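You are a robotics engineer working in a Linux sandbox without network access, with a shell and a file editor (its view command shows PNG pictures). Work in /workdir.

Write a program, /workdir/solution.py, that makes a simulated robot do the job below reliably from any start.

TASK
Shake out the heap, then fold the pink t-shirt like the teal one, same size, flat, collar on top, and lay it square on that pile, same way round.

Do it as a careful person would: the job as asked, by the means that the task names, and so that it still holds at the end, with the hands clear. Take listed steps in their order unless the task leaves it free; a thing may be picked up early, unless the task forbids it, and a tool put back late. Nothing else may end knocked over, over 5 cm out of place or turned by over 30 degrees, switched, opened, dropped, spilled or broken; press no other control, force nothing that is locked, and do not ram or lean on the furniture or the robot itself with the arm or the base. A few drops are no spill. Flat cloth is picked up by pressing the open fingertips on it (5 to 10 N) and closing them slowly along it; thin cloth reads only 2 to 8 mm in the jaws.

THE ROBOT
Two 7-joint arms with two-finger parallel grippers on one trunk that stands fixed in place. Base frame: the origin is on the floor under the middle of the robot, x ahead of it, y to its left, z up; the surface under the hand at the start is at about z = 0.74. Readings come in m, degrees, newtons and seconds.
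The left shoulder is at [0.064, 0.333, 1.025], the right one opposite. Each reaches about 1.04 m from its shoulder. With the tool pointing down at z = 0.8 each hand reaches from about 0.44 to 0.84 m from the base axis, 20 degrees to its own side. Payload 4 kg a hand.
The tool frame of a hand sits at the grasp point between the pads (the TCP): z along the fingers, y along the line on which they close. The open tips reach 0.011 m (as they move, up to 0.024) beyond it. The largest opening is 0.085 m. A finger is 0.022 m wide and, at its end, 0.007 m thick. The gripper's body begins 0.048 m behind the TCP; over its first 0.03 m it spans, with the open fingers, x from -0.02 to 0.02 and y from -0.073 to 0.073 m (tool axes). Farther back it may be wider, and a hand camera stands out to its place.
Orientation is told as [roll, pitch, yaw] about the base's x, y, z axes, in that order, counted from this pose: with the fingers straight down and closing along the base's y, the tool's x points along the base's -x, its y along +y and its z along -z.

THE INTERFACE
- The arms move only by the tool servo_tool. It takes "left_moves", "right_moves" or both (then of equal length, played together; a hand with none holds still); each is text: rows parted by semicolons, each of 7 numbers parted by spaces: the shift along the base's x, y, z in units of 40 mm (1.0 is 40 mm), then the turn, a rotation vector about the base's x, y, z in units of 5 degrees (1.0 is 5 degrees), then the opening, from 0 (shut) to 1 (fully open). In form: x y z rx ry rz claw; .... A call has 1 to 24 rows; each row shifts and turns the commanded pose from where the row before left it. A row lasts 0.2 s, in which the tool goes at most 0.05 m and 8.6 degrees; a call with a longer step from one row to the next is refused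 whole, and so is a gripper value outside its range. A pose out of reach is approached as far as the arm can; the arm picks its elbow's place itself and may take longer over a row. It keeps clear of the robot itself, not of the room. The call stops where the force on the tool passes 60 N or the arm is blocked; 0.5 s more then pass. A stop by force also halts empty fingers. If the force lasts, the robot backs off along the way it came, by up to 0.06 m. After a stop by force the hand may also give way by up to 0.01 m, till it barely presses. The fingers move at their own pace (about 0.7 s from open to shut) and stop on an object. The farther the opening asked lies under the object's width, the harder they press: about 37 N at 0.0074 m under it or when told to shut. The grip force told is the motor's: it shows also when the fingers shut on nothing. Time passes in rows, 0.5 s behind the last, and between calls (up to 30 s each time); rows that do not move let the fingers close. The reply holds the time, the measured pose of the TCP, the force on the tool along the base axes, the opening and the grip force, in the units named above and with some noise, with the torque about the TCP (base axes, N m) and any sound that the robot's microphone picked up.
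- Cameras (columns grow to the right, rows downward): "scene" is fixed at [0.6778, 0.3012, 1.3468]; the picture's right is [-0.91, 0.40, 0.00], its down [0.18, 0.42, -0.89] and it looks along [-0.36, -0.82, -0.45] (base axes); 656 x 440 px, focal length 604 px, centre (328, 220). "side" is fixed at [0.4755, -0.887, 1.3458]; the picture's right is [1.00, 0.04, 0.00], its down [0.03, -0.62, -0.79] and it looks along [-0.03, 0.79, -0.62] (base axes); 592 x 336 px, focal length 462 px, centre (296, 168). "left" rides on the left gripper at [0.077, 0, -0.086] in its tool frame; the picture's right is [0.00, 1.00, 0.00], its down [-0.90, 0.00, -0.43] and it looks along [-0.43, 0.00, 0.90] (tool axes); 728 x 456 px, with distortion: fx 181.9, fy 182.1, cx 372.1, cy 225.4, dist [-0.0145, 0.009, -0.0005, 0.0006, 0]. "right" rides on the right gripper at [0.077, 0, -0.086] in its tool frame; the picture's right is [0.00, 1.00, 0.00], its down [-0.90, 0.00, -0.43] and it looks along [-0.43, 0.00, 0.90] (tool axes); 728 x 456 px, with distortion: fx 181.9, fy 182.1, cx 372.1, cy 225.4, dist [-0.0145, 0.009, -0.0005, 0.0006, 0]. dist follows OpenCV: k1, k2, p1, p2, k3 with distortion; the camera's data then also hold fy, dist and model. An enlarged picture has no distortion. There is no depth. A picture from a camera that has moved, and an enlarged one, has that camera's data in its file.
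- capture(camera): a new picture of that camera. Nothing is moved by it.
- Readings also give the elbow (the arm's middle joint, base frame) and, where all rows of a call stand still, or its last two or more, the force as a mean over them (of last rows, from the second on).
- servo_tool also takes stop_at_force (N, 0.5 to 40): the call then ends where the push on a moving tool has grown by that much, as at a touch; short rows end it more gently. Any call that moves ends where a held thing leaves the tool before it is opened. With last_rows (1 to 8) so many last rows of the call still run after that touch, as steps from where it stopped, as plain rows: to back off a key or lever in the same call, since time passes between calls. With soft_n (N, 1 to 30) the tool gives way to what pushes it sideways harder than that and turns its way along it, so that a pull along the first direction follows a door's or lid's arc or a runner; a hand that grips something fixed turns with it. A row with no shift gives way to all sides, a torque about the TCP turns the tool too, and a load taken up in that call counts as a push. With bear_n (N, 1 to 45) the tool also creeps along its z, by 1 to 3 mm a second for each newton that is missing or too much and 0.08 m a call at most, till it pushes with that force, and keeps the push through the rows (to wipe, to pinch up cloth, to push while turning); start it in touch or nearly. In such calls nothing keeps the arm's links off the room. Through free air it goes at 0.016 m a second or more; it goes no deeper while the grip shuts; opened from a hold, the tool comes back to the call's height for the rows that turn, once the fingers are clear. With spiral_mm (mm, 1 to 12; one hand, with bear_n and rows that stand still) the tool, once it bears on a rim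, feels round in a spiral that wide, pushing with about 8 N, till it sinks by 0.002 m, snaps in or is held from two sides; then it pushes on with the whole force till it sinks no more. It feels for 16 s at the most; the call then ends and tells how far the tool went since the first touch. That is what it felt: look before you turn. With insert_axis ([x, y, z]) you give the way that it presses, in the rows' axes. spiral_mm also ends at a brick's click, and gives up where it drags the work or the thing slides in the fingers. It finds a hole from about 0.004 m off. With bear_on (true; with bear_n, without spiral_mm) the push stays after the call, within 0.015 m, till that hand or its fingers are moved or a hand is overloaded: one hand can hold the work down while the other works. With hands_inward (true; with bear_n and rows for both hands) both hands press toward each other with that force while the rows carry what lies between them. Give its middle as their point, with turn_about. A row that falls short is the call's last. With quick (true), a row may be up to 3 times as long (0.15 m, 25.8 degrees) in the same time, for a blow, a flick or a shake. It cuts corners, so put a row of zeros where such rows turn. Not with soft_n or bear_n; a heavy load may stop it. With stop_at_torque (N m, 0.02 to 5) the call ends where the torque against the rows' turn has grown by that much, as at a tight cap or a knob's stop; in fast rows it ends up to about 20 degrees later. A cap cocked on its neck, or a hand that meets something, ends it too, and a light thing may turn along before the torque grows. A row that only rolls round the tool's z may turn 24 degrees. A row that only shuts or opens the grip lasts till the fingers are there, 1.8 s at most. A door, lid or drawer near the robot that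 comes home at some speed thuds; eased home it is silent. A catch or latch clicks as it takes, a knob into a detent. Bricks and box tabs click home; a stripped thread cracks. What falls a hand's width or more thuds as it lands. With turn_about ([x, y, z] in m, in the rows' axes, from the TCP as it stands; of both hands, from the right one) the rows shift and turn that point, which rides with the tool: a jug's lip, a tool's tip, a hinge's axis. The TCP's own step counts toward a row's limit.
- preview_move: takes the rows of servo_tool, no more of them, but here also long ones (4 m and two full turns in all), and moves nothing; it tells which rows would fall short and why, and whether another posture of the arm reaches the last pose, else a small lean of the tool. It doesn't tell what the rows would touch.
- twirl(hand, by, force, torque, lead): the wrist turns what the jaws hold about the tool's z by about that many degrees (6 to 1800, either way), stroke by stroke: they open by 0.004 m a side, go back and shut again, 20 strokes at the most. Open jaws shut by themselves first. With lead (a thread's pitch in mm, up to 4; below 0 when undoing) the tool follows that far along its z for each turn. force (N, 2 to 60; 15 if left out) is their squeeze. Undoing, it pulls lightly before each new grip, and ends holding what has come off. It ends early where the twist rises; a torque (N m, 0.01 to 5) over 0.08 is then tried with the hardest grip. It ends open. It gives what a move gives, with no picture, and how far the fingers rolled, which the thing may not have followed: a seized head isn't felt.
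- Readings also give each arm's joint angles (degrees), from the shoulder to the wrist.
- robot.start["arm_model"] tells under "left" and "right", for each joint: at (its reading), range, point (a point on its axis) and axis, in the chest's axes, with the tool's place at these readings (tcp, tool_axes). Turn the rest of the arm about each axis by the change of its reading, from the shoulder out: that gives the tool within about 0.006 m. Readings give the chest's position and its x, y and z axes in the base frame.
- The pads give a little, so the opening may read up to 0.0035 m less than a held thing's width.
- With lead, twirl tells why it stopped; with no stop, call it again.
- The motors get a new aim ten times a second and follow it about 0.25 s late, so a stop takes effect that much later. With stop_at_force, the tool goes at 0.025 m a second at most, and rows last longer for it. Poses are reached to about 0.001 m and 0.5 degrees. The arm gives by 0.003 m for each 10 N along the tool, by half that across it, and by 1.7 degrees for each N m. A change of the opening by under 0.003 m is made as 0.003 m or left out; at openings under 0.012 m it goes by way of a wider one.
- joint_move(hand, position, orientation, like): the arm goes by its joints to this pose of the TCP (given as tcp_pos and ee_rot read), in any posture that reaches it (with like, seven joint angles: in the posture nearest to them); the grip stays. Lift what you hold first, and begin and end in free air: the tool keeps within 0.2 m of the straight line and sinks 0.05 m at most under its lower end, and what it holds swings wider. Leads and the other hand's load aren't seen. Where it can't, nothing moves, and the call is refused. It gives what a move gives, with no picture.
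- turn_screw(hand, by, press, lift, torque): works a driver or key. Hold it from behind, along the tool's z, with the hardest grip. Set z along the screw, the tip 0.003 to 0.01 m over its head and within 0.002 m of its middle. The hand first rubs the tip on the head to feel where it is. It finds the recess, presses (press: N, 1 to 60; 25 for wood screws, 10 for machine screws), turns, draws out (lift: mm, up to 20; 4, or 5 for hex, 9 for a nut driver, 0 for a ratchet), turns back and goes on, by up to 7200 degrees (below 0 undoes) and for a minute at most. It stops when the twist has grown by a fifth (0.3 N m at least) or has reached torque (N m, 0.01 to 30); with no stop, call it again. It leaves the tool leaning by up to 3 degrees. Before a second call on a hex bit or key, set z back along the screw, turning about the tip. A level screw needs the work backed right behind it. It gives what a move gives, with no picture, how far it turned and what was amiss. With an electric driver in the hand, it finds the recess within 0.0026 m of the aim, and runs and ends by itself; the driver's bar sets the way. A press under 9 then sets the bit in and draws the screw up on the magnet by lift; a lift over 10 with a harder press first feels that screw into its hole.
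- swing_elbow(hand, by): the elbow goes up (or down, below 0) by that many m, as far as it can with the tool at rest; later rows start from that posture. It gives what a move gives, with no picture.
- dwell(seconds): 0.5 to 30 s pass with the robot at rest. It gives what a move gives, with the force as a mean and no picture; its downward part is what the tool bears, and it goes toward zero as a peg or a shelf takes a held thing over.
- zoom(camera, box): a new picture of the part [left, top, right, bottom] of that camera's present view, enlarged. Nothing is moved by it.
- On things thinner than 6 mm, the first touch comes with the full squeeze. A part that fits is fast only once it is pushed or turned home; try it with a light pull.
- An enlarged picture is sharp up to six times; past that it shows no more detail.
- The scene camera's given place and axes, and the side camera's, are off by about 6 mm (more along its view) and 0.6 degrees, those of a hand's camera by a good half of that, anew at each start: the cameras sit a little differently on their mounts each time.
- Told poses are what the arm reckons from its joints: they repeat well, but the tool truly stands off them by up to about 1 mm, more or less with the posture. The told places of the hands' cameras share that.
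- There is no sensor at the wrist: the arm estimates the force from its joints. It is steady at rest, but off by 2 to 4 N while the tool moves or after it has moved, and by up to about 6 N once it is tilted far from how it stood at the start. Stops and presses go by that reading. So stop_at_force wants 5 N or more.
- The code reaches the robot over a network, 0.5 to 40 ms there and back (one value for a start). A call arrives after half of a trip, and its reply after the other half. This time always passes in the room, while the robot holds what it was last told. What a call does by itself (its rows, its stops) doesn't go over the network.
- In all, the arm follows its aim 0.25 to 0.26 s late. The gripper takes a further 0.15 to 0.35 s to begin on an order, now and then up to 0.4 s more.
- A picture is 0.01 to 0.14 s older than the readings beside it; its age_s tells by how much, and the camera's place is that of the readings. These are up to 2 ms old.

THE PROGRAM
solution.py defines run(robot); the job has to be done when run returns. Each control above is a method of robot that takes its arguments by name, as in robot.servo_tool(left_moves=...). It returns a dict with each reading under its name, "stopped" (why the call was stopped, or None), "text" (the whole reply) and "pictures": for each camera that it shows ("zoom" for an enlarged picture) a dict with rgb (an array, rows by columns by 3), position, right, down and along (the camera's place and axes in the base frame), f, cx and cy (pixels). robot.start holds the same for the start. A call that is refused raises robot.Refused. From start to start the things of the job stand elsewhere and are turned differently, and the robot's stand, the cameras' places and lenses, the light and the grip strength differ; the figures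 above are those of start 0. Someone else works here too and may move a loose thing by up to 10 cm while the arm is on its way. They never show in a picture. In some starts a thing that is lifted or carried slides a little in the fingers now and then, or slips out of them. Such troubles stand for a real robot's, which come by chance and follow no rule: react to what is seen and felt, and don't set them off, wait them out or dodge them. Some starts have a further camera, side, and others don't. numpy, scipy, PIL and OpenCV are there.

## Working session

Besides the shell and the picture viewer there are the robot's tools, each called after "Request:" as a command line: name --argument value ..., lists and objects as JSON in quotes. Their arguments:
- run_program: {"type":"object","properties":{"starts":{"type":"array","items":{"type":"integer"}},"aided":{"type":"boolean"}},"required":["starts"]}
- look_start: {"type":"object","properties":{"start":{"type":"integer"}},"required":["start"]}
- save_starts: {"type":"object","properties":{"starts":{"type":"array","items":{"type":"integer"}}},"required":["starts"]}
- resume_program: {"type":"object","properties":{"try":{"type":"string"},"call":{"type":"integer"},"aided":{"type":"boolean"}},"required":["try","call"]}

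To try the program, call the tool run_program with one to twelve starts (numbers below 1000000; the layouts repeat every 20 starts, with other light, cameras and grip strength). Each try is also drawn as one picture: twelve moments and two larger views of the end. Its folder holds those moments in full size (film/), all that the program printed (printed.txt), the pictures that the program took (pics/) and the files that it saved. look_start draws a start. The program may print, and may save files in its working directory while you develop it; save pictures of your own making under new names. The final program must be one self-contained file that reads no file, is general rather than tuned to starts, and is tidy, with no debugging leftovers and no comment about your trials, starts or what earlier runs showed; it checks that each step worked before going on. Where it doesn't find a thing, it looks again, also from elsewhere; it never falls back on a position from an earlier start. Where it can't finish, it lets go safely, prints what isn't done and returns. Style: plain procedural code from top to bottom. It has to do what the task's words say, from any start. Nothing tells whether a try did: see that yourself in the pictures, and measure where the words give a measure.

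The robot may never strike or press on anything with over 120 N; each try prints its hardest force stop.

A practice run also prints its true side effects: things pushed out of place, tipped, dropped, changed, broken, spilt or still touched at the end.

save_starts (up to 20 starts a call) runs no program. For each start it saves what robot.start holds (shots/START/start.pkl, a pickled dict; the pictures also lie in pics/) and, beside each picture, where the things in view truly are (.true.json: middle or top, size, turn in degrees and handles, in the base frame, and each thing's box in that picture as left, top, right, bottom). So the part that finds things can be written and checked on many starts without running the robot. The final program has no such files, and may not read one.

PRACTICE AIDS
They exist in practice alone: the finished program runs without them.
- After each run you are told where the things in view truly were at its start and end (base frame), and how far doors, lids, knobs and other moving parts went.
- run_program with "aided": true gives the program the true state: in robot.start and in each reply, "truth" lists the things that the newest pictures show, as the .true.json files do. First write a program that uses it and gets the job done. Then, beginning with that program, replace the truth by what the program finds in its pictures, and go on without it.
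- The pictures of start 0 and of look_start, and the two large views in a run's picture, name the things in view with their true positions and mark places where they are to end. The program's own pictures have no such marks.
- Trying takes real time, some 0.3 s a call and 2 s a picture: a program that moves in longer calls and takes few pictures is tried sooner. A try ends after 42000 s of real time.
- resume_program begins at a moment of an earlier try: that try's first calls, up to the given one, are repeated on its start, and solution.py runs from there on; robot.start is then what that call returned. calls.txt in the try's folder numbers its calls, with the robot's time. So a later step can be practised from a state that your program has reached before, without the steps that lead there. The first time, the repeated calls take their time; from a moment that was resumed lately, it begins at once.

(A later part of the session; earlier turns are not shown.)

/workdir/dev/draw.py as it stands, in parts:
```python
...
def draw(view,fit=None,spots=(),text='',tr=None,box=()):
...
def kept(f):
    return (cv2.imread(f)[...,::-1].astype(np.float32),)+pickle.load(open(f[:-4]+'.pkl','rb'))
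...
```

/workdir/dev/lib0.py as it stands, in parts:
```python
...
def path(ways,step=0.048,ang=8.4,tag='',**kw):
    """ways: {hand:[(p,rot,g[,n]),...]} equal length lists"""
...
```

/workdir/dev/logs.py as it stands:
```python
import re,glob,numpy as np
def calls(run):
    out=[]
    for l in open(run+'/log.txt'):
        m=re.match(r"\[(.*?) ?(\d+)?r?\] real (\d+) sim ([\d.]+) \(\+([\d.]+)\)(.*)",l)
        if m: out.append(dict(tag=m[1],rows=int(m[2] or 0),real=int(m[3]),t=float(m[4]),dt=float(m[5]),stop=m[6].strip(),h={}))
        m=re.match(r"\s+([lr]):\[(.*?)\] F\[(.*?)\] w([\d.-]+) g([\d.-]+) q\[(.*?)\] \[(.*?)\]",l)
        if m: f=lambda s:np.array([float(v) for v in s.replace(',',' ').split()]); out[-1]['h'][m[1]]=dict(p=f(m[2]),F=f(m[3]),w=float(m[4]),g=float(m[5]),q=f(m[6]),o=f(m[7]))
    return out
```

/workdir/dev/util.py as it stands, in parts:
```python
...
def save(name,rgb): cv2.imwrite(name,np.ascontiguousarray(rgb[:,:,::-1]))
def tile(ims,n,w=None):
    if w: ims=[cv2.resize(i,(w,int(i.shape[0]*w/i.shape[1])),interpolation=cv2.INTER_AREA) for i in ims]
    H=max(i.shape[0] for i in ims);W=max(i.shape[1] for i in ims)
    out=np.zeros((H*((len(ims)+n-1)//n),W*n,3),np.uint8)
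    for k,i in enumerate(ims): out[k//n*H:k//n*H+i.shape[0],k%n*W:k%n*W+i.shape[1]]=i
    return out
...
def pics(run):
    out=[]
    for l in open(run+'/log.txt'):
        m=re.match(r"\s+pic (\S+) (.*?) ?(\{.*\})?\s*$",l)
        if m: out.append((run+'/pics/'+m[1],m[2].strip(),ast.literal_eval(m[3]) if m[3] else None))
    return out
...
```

View /workdir/view/a.png

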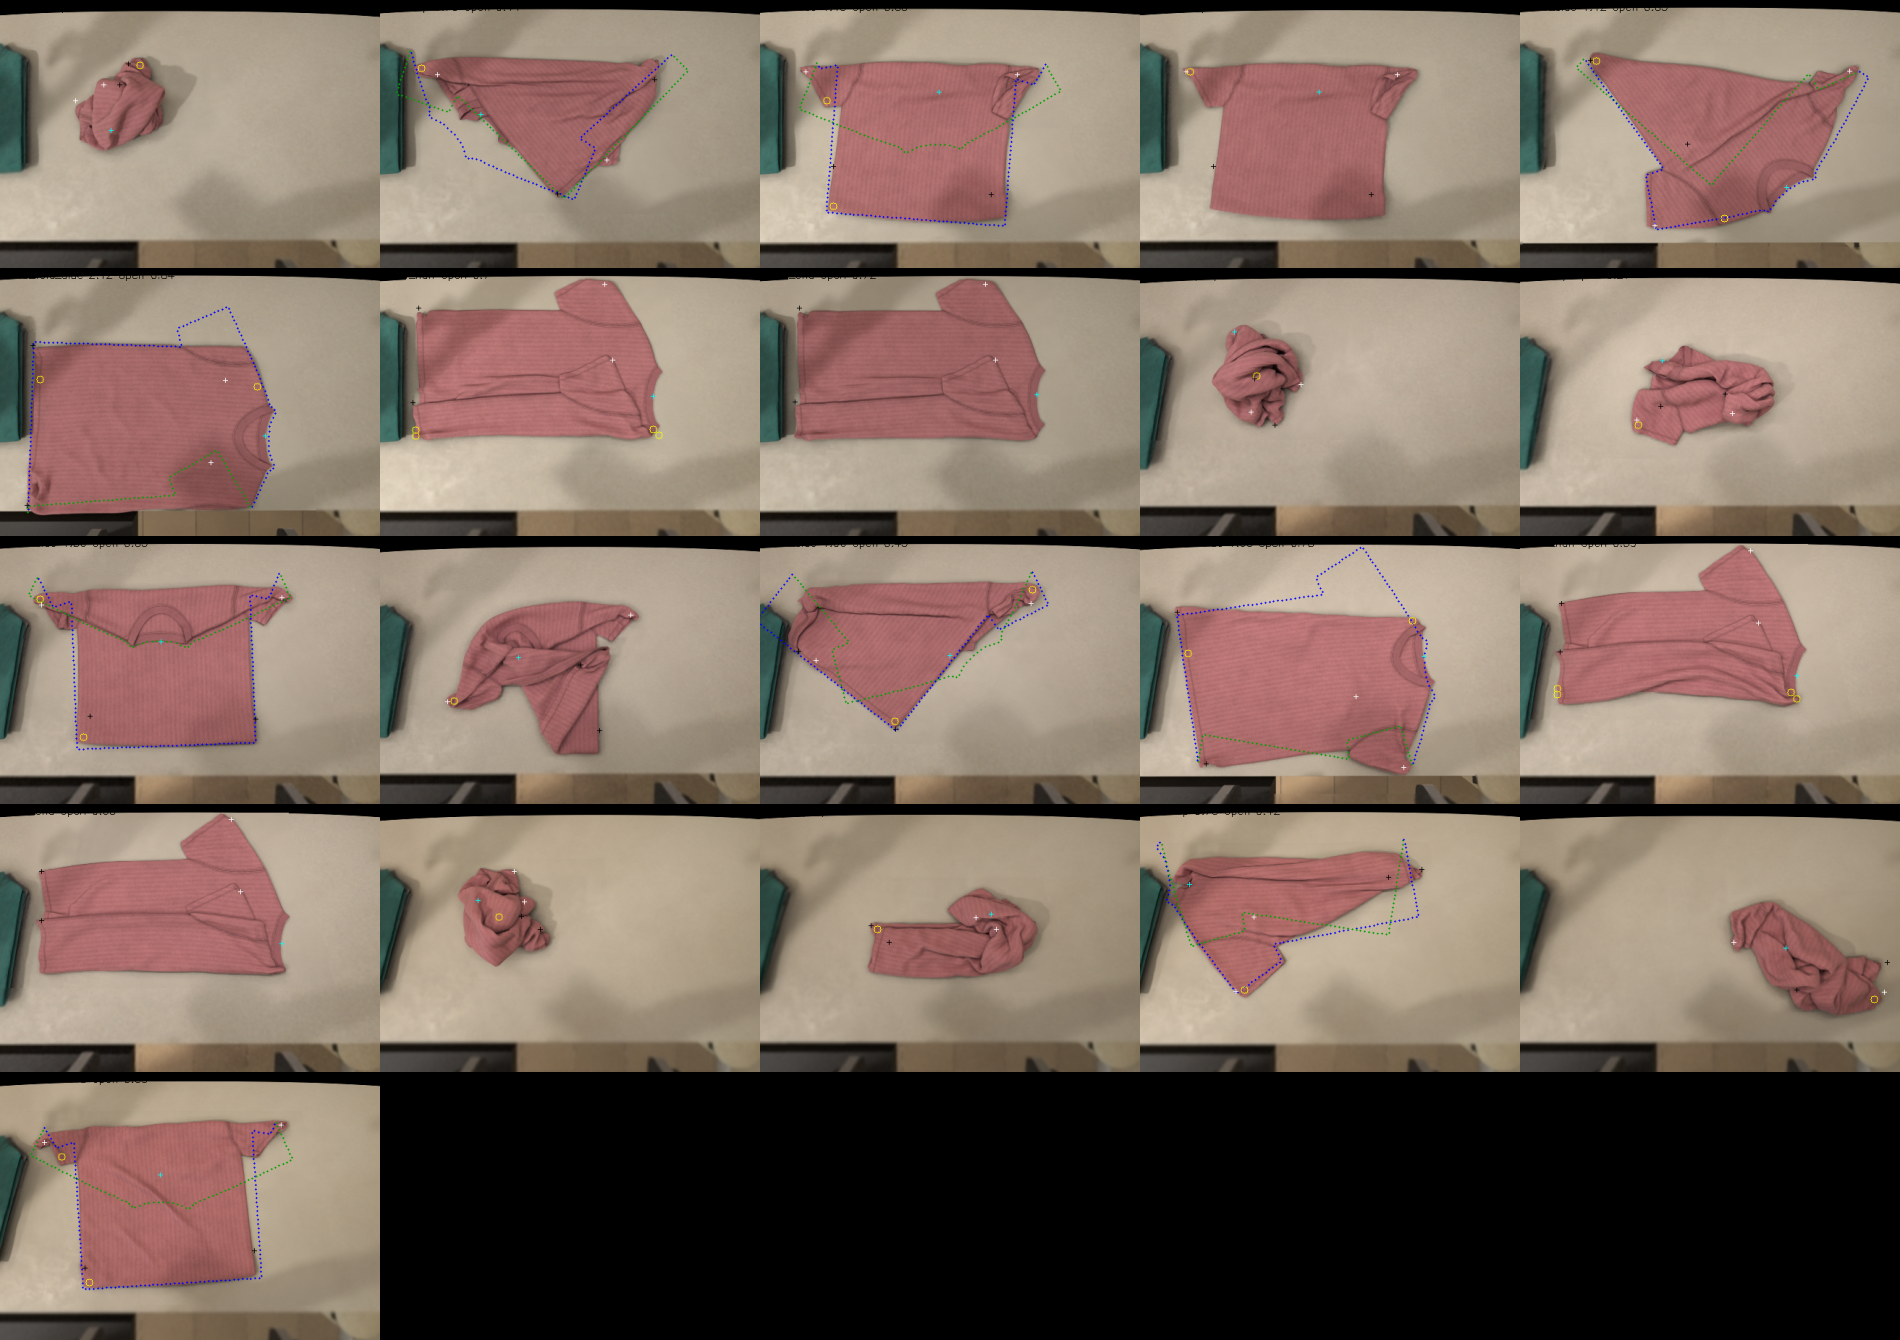

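```bash
cd /workdir; python3 dev/draw.py 6 runs/009_start{4,5,6,7,9,10,11}; for k in 0 1 2 3 4 5 6 7 8 9 10 11; do echo "S$k" $(grep -h "length\|span 0\|TROUBLE\|side holds\|  front\|  flat" runs/009_start$k/log.txt | cut -c1-42 | sed 's/{.*//' | tr -s ' ' | tr '\n' ';'); done
```

```text
S0 length 0.716; span 0.606 pull 3.3; length 0.744; span 0.634 pull 2.9; front 0.0; flat [0.842 0.695 0. 0. ] -0.233; side holds 1.894 ;TROUBLE a hand fell short; length 0.82; span 0.71 pull 1.9; span 0.74 pull 2.55; span 0.77 pull 3.2; front 1.0; flat [0.388 0.791 0.72 0.935] -0.219; side holds 2.226 ; span 0.536 pull 1.25; span 0.566 pull 2.25; span 0.596 pull 3.65; front 1.0; flat [0.903 0.892 0.963 0.834] 0.112;
S1 length 0.36; length 0.708; span 0.598 pull 0.25; span 0.628 pull 2.4; span 0.658 pull 5.6; front 0.0; flat [0.864 0.702 0. 0. ] -0.225; side holds 2.557 ;TROUBLE a hand fell short; length 0.668; span 0.558 pull 1.95; span 0.588 pull 3.75; front 0.0; flat [0.934 0.846 0.258 0.097] -0.31; side holds 1.515 ; span 0.502 pull -0.7; span 0.532 pull -0.1; span 0.557 pull 0.35; front 0.549; flat [0.973 0.418 0.11 0.534] 0.105;
S2 length 0.656; length 0.708; span 0.598 pull 1.75; span 0.628 pull 2.55; span 0.658 pull 4.4; front 0.289; flat [0.255 0.802 0.902 0.941] -0.199; side holds 3.2 None; length 0.688; span 0.578 pull 2.25; span 0.608 pull 2.4; span 0.638 pull 2.3; span 0.668 pull 3.5; front 1.0; flat [0.128 0.542 0.938 0.97 ] -0.158; side holds 3.2 None; length 0.628; span 0.518 pull 2.25; span 0.548 pull 2.15; span 0.578 pull 2.2; span 0.608 pull 3.8; front 0.255; flat [0.179 0.824 0.884 0.953] -0.133; side holds 1.405 ; span 0.574 pull 2.3; span 0.604 pull 0.5; span 0.634 pull 4.6; front 0.298; flat [0.93 0.912 0.815 0.695] 0.067; result [-0.03 0.036 0.015 -0.002] (np; result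 [-0.008 0.043 -0.003 -0.002] (np;
S3 length 0.44; length 0.72; span 0.61 pull -0.25; span 0.64 pull 1.5; span 0.67 pull 4.6; length 0.792;TROUBLE stopped in row 7 (left hand): the ; length 0.768; span 0.658 pull -0.5; span 0.688 pull 0.5; span 0.718 pull 2.2; span 0.748 pull 6.85; front 0.0; flat [0.955 0.91 0. 0. ] -0.221; side holds 2.814 ;TROUBLE a hand fell short;
S4 length 0.716; span 0.606 pull 2.05; span 0.636 pull 2.65; span 0.666 pull 2.8; span 0.696 pull 4.35; length 0.756; span 0.646 pull 3.0; front 0.272; flat [0.062 0.166 0.958 0.954] -0.279; side holds 3.2 None; length 0.784; span 0.674 pull 1.45; span 0.704 pull 4.35; length 0.82; span 0.71 pull 0.65; span 0.74 pull 1.65; span 0.77 pull 2.05; span 0.8 pull 4.5; front 0.72; flat [0.004 0.42 0.986 0.728] -0.293; side holds 2.393 ; span 0.449 pull -0.35; span 0.479 pull 0.7; span 0.509 pull 0.2; span 0.539 pull 0.75; span 0.569 pull 1.65; span 0.599 pull 3.6; front 0.353; flat [0.844 0.326 0.787 0.912] 0.121; result [-0.04 0.055 0.01 -0.007] (np; result [-0.011 0.032 0. -0.005] (np;
S5 length 0.428; length 0.86; span 0.75 pull 0.6; span 0.78 pull 1.65; span 0.8 pull 3.15; front 1.0; flat [0.005 0.954 0.969 0.913] -0.175; side holds 0.974 ;TROUBLE the cloth is not in the fingers;
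S6
S7 length 0.456; length 0.656; length 0.584; length 0.636; crease = spread_by_ends(length);
S8 TROUBLE the cloth is not in the fingers;TROUBLE the cloth is not in the fingers; length 0.66; length 0.736; span 0.626 pull 3.7; front 0.335; flat [0.229 0.164 0.363 0.387] -0.27; side holds 3.2 None; length 0.736; span 0.626 pull 1.3; span 0.656 pull 2.55; span 0.686 pull 2.6; span 0.716 pull 4.2; front 1.0; flat [0.597 0.579 0.83 0.958] -0.221; side holds 1.75 ; span 0.498 pull 0.7; span 0.528 pull 1.9; span 0.558 pull 2.85; front 0.77; flat [0.723 0.973 0.362 0.08 ] 0.135; result [-0.022 -0.002 -0.002 0.004] (np; result [-0.01 -0.007 0.017 0.01 ] (np; result [-0.015 0.09 -0.007 0.001] (np;
S9
S10 length 0.716; span 0.606 pull 1.4; span 0.636 pull 1.65; span 0.666 pull 3.05; front 0.895; flat [0.066 0.107 0.892 0.185] -0.048; side holds 2.72 ; span 0.557 pull 0.85; span 0.587 pull 2.1; span 0.61 pull 1.45; front 0.775; flat [0.043 0. 0.871 0.537] -0.03; side holds 1.945 ; span 0.551 pull 0.8; span 0.581 pull 1.75; span 0.61 pull 0.5; front 0.287; flat [0.931 0.655 0.132 0.529] -0.057; side holds 3.2 None; length 0.8; span 0.69 pull 1.95; span 0.72 pull 2.2; span 0.75 pull 2.55; span 0.78 pull 4.2; front 0.0; flat [0.873 0.613 0.009 0.003] -0.228; side holds 0.9 ; span 0.563 pull 1.45; span 0.593 pull 1.25; span 0.61 pull 1.45; front 0.559; flat [0.944 0.95 0.98 0.557] 0.062; side holds 1.292 ; span 0.572 pull 1.086; span 0.602 pull 1.874; span 0.617 pull 1.581; front 0.928; flat [0.962 0.978 0.793 0.3 ] 0.101; result [-0.03 0.041 0.013 -0.015] (np; result [-0.002 0.02 -0.007 0.005] (np; result [ 0.002 0.014 0.008 -0.003] (np;
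S11
```

View /workdir/view/a.png

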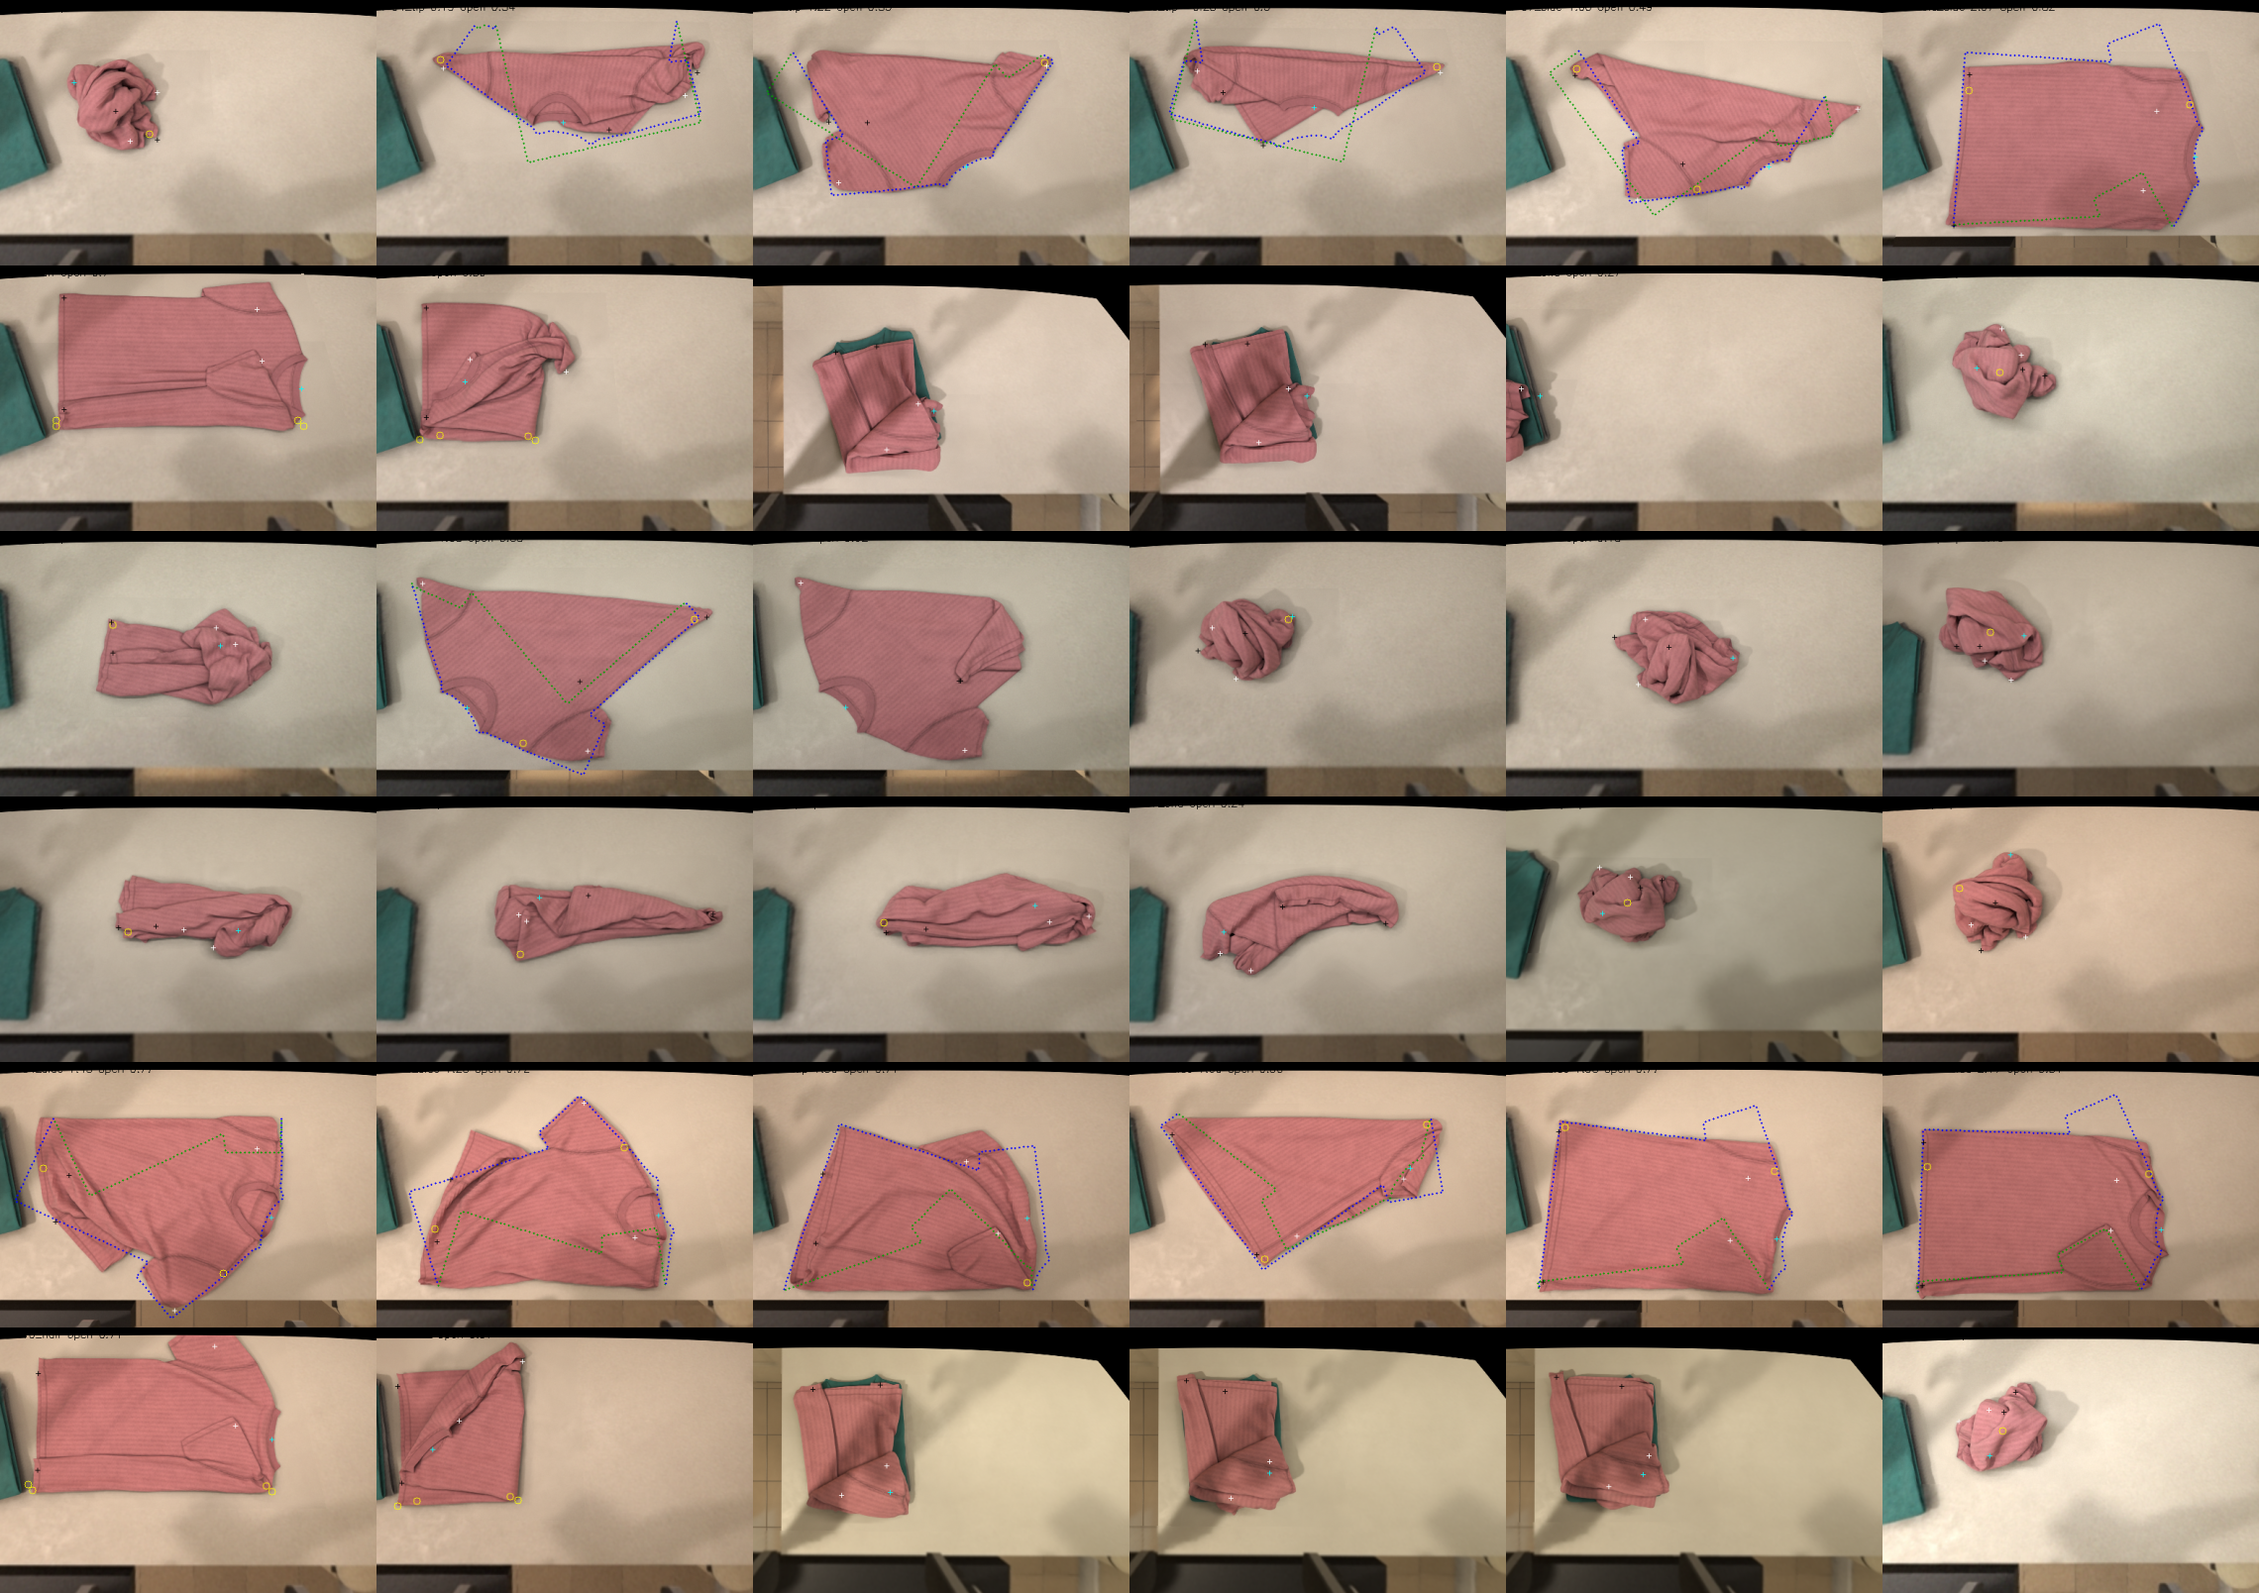

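```bash
cd /workdir; cat > /tmp/a.py <<'E'
import sys,collections; sys.path.insert(0,'/workdir/dev')
import logs,numpy as np
T=collections.defaultdict(list)
for k in range(12):
    C=logs.calls(f'runs/009_start{k}')
    prev=None
    for c in C:
        tag=c['tag'] or 'open'
        if tag in('lookout','open') : tag+=' after '+(prev or '')[:12]
        T[tag].append((c['real'],c['dt'])); prev=(c['tag'] or 'open')
tot=sum(r for v in T.values() for r,_ in v)
for t,v in sorted(T.items(),key=lambda kv:-sum(r for r,_ in kv[1])):
    v=np.array(v); print(f"{t:28s} n={len(v):3d} share {v[:,0].sum()/tot*100:4.1f}% real {v[:,0].mean():5.0f} max {v[:,0].max():4.0f} sim {v[:,1].mean():4.1f} ratio {v[:,0].sum()/v[:,1].sum():4.0f}")
E
python3 /tmp/a.py | head -40; for r in runs/005_start{0,1,2,3}; do grep -A1 "^\[shut\|^\[close\|^\[open\|^\[rel" $r/log.txt | head -24 | cut -c1-150; done | head -70
```

```text
shut                         n= 84 share 28.4% real   228 max  527 sim  4.9 ratio   47
hang                         n= 29 share 12.5% real   291 max  473 sim  7.0 ratio   42
let go                       n= 61 share  8.7% real    96 max  165 sim  3.7 ratio   26
over                         n= 84 share  5.2% real    42 max  162 sim  3.1 ratio   13
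down                         n= 82 share  4.7% real    39 max   90 sim  1.0 ratio   38
drag                         n= 21 share  3.7% real   119 max  193 sim  3.1 ratio   38
lay                          n= 19 share  3.5% real   123 max  179 sim  3.0 ratio   42
spread                       n= 20 share  3.4% real   115 max  274 sim  2.4 ratio   48
lift                         n= 20 share  2.9% real    98 max  174 sim  2.8 ratio   36
put down                     n=  5 share  2.8% real   372 max  723 sim  5.1 ratio   73
bundle                       n=  8 share  2.6% real   220 max  320 sim  3.4 ratio   65
stretch                      n= 56 share  2.3% real    28 max   65 sim  0.8 ratio   35
swing                        n= 15 share  2.3% real   105 max  145 sim  3.4 ratio   30
shut on                      n= 29 share  2.0% real    45 max   88 sim  1.0 ratio   46
panel                        n= 10 share  1.9% real   129 max  159 sim  2.9 ratio   45
flap                         n= 10 share  1.6% real   107 max  122 sim  2.7 ratio   39
lift again                   n=  6 share  1.2% real   138 max  161 sim  3.0 ratio   46
feel                         n= 96 share  1.2% real     8 max   17 sim  2.3 ratio    4
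lookout after let go         n= 60 share  1.1% real    12 max   75 sim  4.1 ratio    3
heap                         n=  6 share  1.0% real   108 max  164 sim  2.8 ratio   38
over pile                    n= 10 share  1.0% real    64 max  112 sim  1.7 ratio   37
lookout after open           n= 63 share  0.9% real    10 max   21 sim  3.4 ratio    3
open after lookout           n=139 share  0.8% real     4 max    8 sim  1.6 ratio    3
carry                        n=  4 share  0.8% real   134 max  169 sim  4.1 ratio   32
lookout after lookout        n= 43 share  0.8% real    12 max   26 sim  4.6 ratio    3
watch                        n= 34 share  0.8% real    15 max   20 sim  4.0 ratio    4
turn                         n=  4 share  0.6% real    94 max  118 sim  2.3 ratio   41
empty                        n=  6 share  0.5% real    53 max  121 sim  1.5 ratio   36
lookout after                n= 12 share  0.4% real    21 max   27 sim 10.0 ratio    2
lookout after clear          n=  6 share  0.2% real    22 max   83 sim  3.3 ratio    7
lookout after feel           n= 12 share  0.2% real     9 max   11 sim  2.6 ratio    3
clear                        n=  9 share  0.2% real    12 max   51 sim  1.1 ratio   11
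[shut 1r] real 405 sim 21.1 (+3.4)  
     r:[0.5627, -0.4413, 0.7924] [-0.2, 0.3, 167.5] F[-0.4, 3.8, 3.7] w0.0129 g33.8 q[-15, 44, -3, 91, 3, 44, -2]
--
[open 1r] real 110 sim 30.9 (+2.3)  
     r:[0.4999, -0.4196, 0.8198] [0.2, 10.1, 168.8] F[-0.5, 0.8, -0.3] w0.0851 g0.0 q[-12, 31, 0, 114, 0, 24, 0]
--
[open 1r] real 158 sim 71.7 (+2.3)  
     l:[0.2703, -0.2287, 0.7892] [-0.1, 10.0, 110.3] F[0.5, -0.6, 0.4] w0.0512 g0.1 q[63, 49, -11, 84, 14, 38, -10] 
--
[open 1r] real 6 sim 98.8 (+1.7)  
     l:[0.356, -0.2439, 0.8749] [2.2, 13.8, 111.8] F[8.4, 17.7, 2.4] w0.0512 g0.0 q[31, 69, -80, 72, 73, 75, -33] 
[shut 1r] real 330 sim 20.4 (+3.0)  
     r:[0.5609, -0.4297, 0.8006] [-0.1, -0.2, 169.0] F[-0.7, -1.2, 2.1] w0.0096 g28.4 q[-14, 44, -4, 91, 4, 46, -3]
--
[open 1r] real 123 sim 30.0 (+2.3)  
     r:[0.4998, -0.4192, 0.8193] [0.0, 10.2, 168.7] F[-1.0, 1.7, -1.7] w0.0848 g0.1 q[-12, 31, 0, 115, 0, 24, 0]
--
[open 1r] real 90 sim 70.4 (+1.5)  
     l:[0.2704, -0.2476, 0.7895] [0.1, 10.1, 109.7] F[-1.8, 0.7, 0.7] w0.0512 g0.1 q[60, 51, -18, 80, 21, 41, -14] 
[shut 1r] real 250 sim 20.0 (+2.8)  
     r:[0.5579, -0.4275, 0.8107] [-0.3, 0.0, 169.3] F[0.5, -0.2, 0.8] w0.0096 g44.1 q[-14, 42, -4, 92, 4, 46, -2]
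--
[open 1r] real 133 sim 28.9 (+1.6)  
     r:[0.4996, -0.4198, 0.8198] [-0.2, 10.0, 168.7] F[1.3, 2.5, 0.6] w0.0848 g0.1 q[-12, 31, 0, 114, -1, 24, 1]
--
[open 1r] real 143 sim 69.7 (+2.8)  
     l:[0.27, -0.3481, 0.7932] [-0.1, 10.2, 106.9] F[-0.3, 0.2, 0.2] w0.0515 g0.0 q[68, 62, -12, 53, 13, 56, -6] 
--
[open 1r] real 72 sim 94.9 (+2.2)  
     l:[0.2704, -0.4663, 0.7914] [0.0, 24.8, 104.3] F[-0.4, 0.4, -1.0] w0.0512 g0.1 q[73, 70, -6, 38, 7, 47, -2] 
[shut 1r] real 419 sim 19.8 (+2.9)  
     r:[0.5478, -0.4352, 0.7925] [-0.2, 0.3, 168.1] F[-0.2, 0.5, 6.0] w0.0123 g21.9 q[-15, 43, -5, 95, 4, 42, -3]
--
[open 1r] real 94 sim 28.4 (+1.8)  
     r:[0.4993, -0.4198, 0.8199] [0.3, 10.0, 168.7] F[-0.7, -0.7, -0.6] w0.0852 g0.0 q[-11, 31, 0, 115, 0, 24, 0]
--
[open 1r] real 118 sim 65.7 (+2.1)  
     l:[0.2695, -0.2433, 0.7895] [0.1, 10.2, 109.8] F[1.1, -0.6, 0.0] w0.0513 g0.0 q[67, 49, -6, 82, 7, 39, -4] 
--
[open 1r] real 65 sim 90.2 (+1.4)  
     l:[0.3542, -0.2423, 0.856] [1.7, 12.9, 111.6] F[8.0, 13.9, 2.7] w0.0513 g0.1 q[58, 47, -6, 74, 2, 47, 6] 
```

```bash
cd /workdir; for k in 0 1 2 4 8 10; do echo S$k; grep -A12 "  edge (" runs/009_start$k/log.txt | grep "edge\|r:" | cut -c1-150 | head -5; done; cat > /tmp/a.py <<'E'
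import sys,glob; sys.path.insert(0,'/workdir/dev')
import draw,util,cv2,numpy as np
ims=[]
for k in (0,1,2,4,8,10):
    f=glob.glob(f'runs/009_start{k}/v*_half.png')[0]
    v,fit,spots,tr,cr=draw.kept(f)
    s=spots[2]
    ims.append(cv2.resize(draw.draw(v*1.2,None,spots,str(k),None,(s.real-0.06,s.real+0.12,s.imag-0.07,s.imag+0.11)),(300,300),interpolation=cv2.INTER_CUBIC))
for k in (0,1,2,4,8,10):
    f=glob.glob(f'runs/009_start{k}/v*_lift.png')
    if f:
        v,fit,spots,tr,cr=draw.kept(f[0]); s=spots[2]
        ims.append(cv2.resize(draw.draw(v*1.2,None,spots,str(k),None,(s.real-0.04,s.real+0.18,s.imag-0.11,s.imag+0.11)),(300,300),interpolation=cv2.INTER_CUBIC))
    else:
        f=glob.glob(f'runs/009_start{k}/v*_end.png'); s=draw.kept(glob.glob(f'runs/009_start{k}/v*_half.png')[0])[2][2]
        ims.append(cv2.resize(draw.draw(draw.kept(f[0])[0]*1.2,None,[s],str(k),None,(s.real-0.06,s.real+0.12,s.imag-0.07,s.imag+0.11)),(300,300),interpolation=cv2.INTER_CUBIC))
for k in (2,4,8,10):
    f=[p for p,t,_ in util.pics(f'runs/009_start{k}') if t=='end held'][0]
    ims.append(cv2.resize(cv2.imread(f)[130:400,237:507,::-1],(300,300)))
util.save('view/a.png',util.tile(ims,6))
E
python3 /tmp/a.py
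```

```text
S0
  edge (0.394-0.2j) (0.395-0.872j) 0.672 0.638
     r:[0.4109, -0.8563, 0.7896] F[0.2, 1.7, 0.8] w0.0384 g0.0 q[-72, 64, -41, 59, 39, 69, 25] [-10.   0.   0.]
     r:[0.4116, -0.8573, 0.7656] F[-2.5, 0.2, 5.8] w0.0389 g1.5 q[-72, 66, -40, 60, 40, 66, 25] [-10.   0.   0.]
     r:[0.4132, -0.8558, 0.7671] F[-1.6, 1.4, 3.7] w0.0 g30.0 q[-72, 66, -40, 60, 40, 66, 25] [-10.   0.   0.]
S1
  edge (0.419-0.204j) (0.409-0.866j) 0.662 0.639
     r:[0.4253, -0.8504, 0.7895] F[-1.3, -0.1, -0.1] w0.0379 g0.1 q[-70, 64, -39, 59, 37, 68, 24] [-11.   0.   0.]
     r:[0.4258, -0.8514, 0.766] F[-2.7, -1.2, 6.8] w0.0384 g1.4 q[-70, 66, -38, 59, 38, 66, 24] [-11.   0.   0.]
     r:[0.4266, -0.8501, 0.7674] F[-0.9, 0.1, 3.1] w0.0 g0.7 q[-70, 66, -38, 59, 38, 66, 24] [-11.   0.   0.]
S2
  edge (0.401-0.296j) (0.395-0.956j) 0.66 0.638
     r:[0.412, -0.9412, 0.7923] F[0.0, 2.9, 2.0] w0.038 g0.1 q[-69, 73, -38, 33, 35, 79, 39] [-10.   1.   0.]
     r:[0.4119, -0.9413, 0.7669] F[-0.7, 2.6, 8.7] w0.038 g1.2 q[-69, 75, -39, 33, 38, 77, 38] [-10.   1.   0.]
     r:[0.4131, -0.941, 0.7685] F[2.2, 1.9, 5.9] w0.002 g43.8 q[-69, 75, -39, 33, 38, 78, 38] [-10.   1.   0.]
     r:[0.4128, -0.9409, 0.7686] F[1.5, 1.3, 4.6] w0.002 g44.2 q[-69, 75, -39, 33, 38, 78, 38] [-10.   1.   0.]
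S4
  edge (0.409-0.258j) (0.41-0.948j) 0.69 0.639
     r:[0.4259, -0.9335, 0.7914] F[-0.2, 1.3, 1.3] w0.0387 g0.7 q[-68, 74, -39, 33, 37, 79, 38] [-10.   1.   0.]
     r:[0.4266, -0.9337, 0.7665] F[-1.7, 2.9, 7.2] w0.0393 g1.4 q[-68, 76, -39, 32, 38, 78, 38] [-10.   1.   0.]
     r:[0.4272, -0.9327, 0.768] F[1.2, 5.0, 5.6] w0.0029 g4.9 q[-68, 75, -38, 33, 37, 78, 38] [-10.   1.   0.]
     r:[0.4251, -0.2588, 0.7849] F[0.3, 0.4, 1.0] w0.0016 g29.8 q[-14, 40, -35, 118, 38, 36, -57] [-10.  -2.   0.]
S8
  edge (0.407-0.226j) (0.414-0.89j) 0.664 0.637
     r:[0.4295, -0.8759, 0.7903] F[-0.3, -2.2, 3.4] w0.038 g0.1 q[-60, 62, -10, 52, 10, 67, 42] [-9.  0.  0.]
     r:[0.4294, -0.8753, 0.765] F[0.3, -0.3, 6.6] w0.038 g0.7 q[-60, 64, -10, 53, 10, 64, 42] [-9.  0.  0.]
     r:[0.4304, -0.8746, 0.7668] F[1.7, -1.6, 4.0] w0.0025 g36.1 q[-60, 64, -10, 53, 10, 64, 42] [-9.  0.  0.]
     r:[0.4304, -0.8741, 0.7669] F[1.5, -2.3, 3.5] w0.0025 g36.6 q[-60, 64, -10, 53, 10, 64, 41] [-9.  0.  0.]
S10
  edge (0.405-0.192j) (0.399-0.86j) 0.668 0.638
     r:[0.4153, -0.8445, 0.7896] F[1.5, -0.3, 3.1] w0.0384 g0.2 q[-60, 58, -10, 62, 10, 61, 39] [-10.   0.   0.]
     r:[0.4159, -0.8456, 0.7666] F[-0.6, 1.5, 10.8] w0.0387 g1.7 q[-60, 60, -10, 63, 10, 59, 39] [-10.   0.   0.]
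     r:[0.4165, -0.8458, 0.7687] F[2.1, -0.4, 7.1] w0.002 g23.8 q[-60, 59, -10, 63, 10, 58, 39] [-10.   0.   0.]
     r:[0.4209, -0.1803, 0.7853] F[1.6, -1.6, 1.9] w0.0016 g23.5 q[15, 35, -10, 116, 13, 29, -45] [-10.   0.   0.]
```

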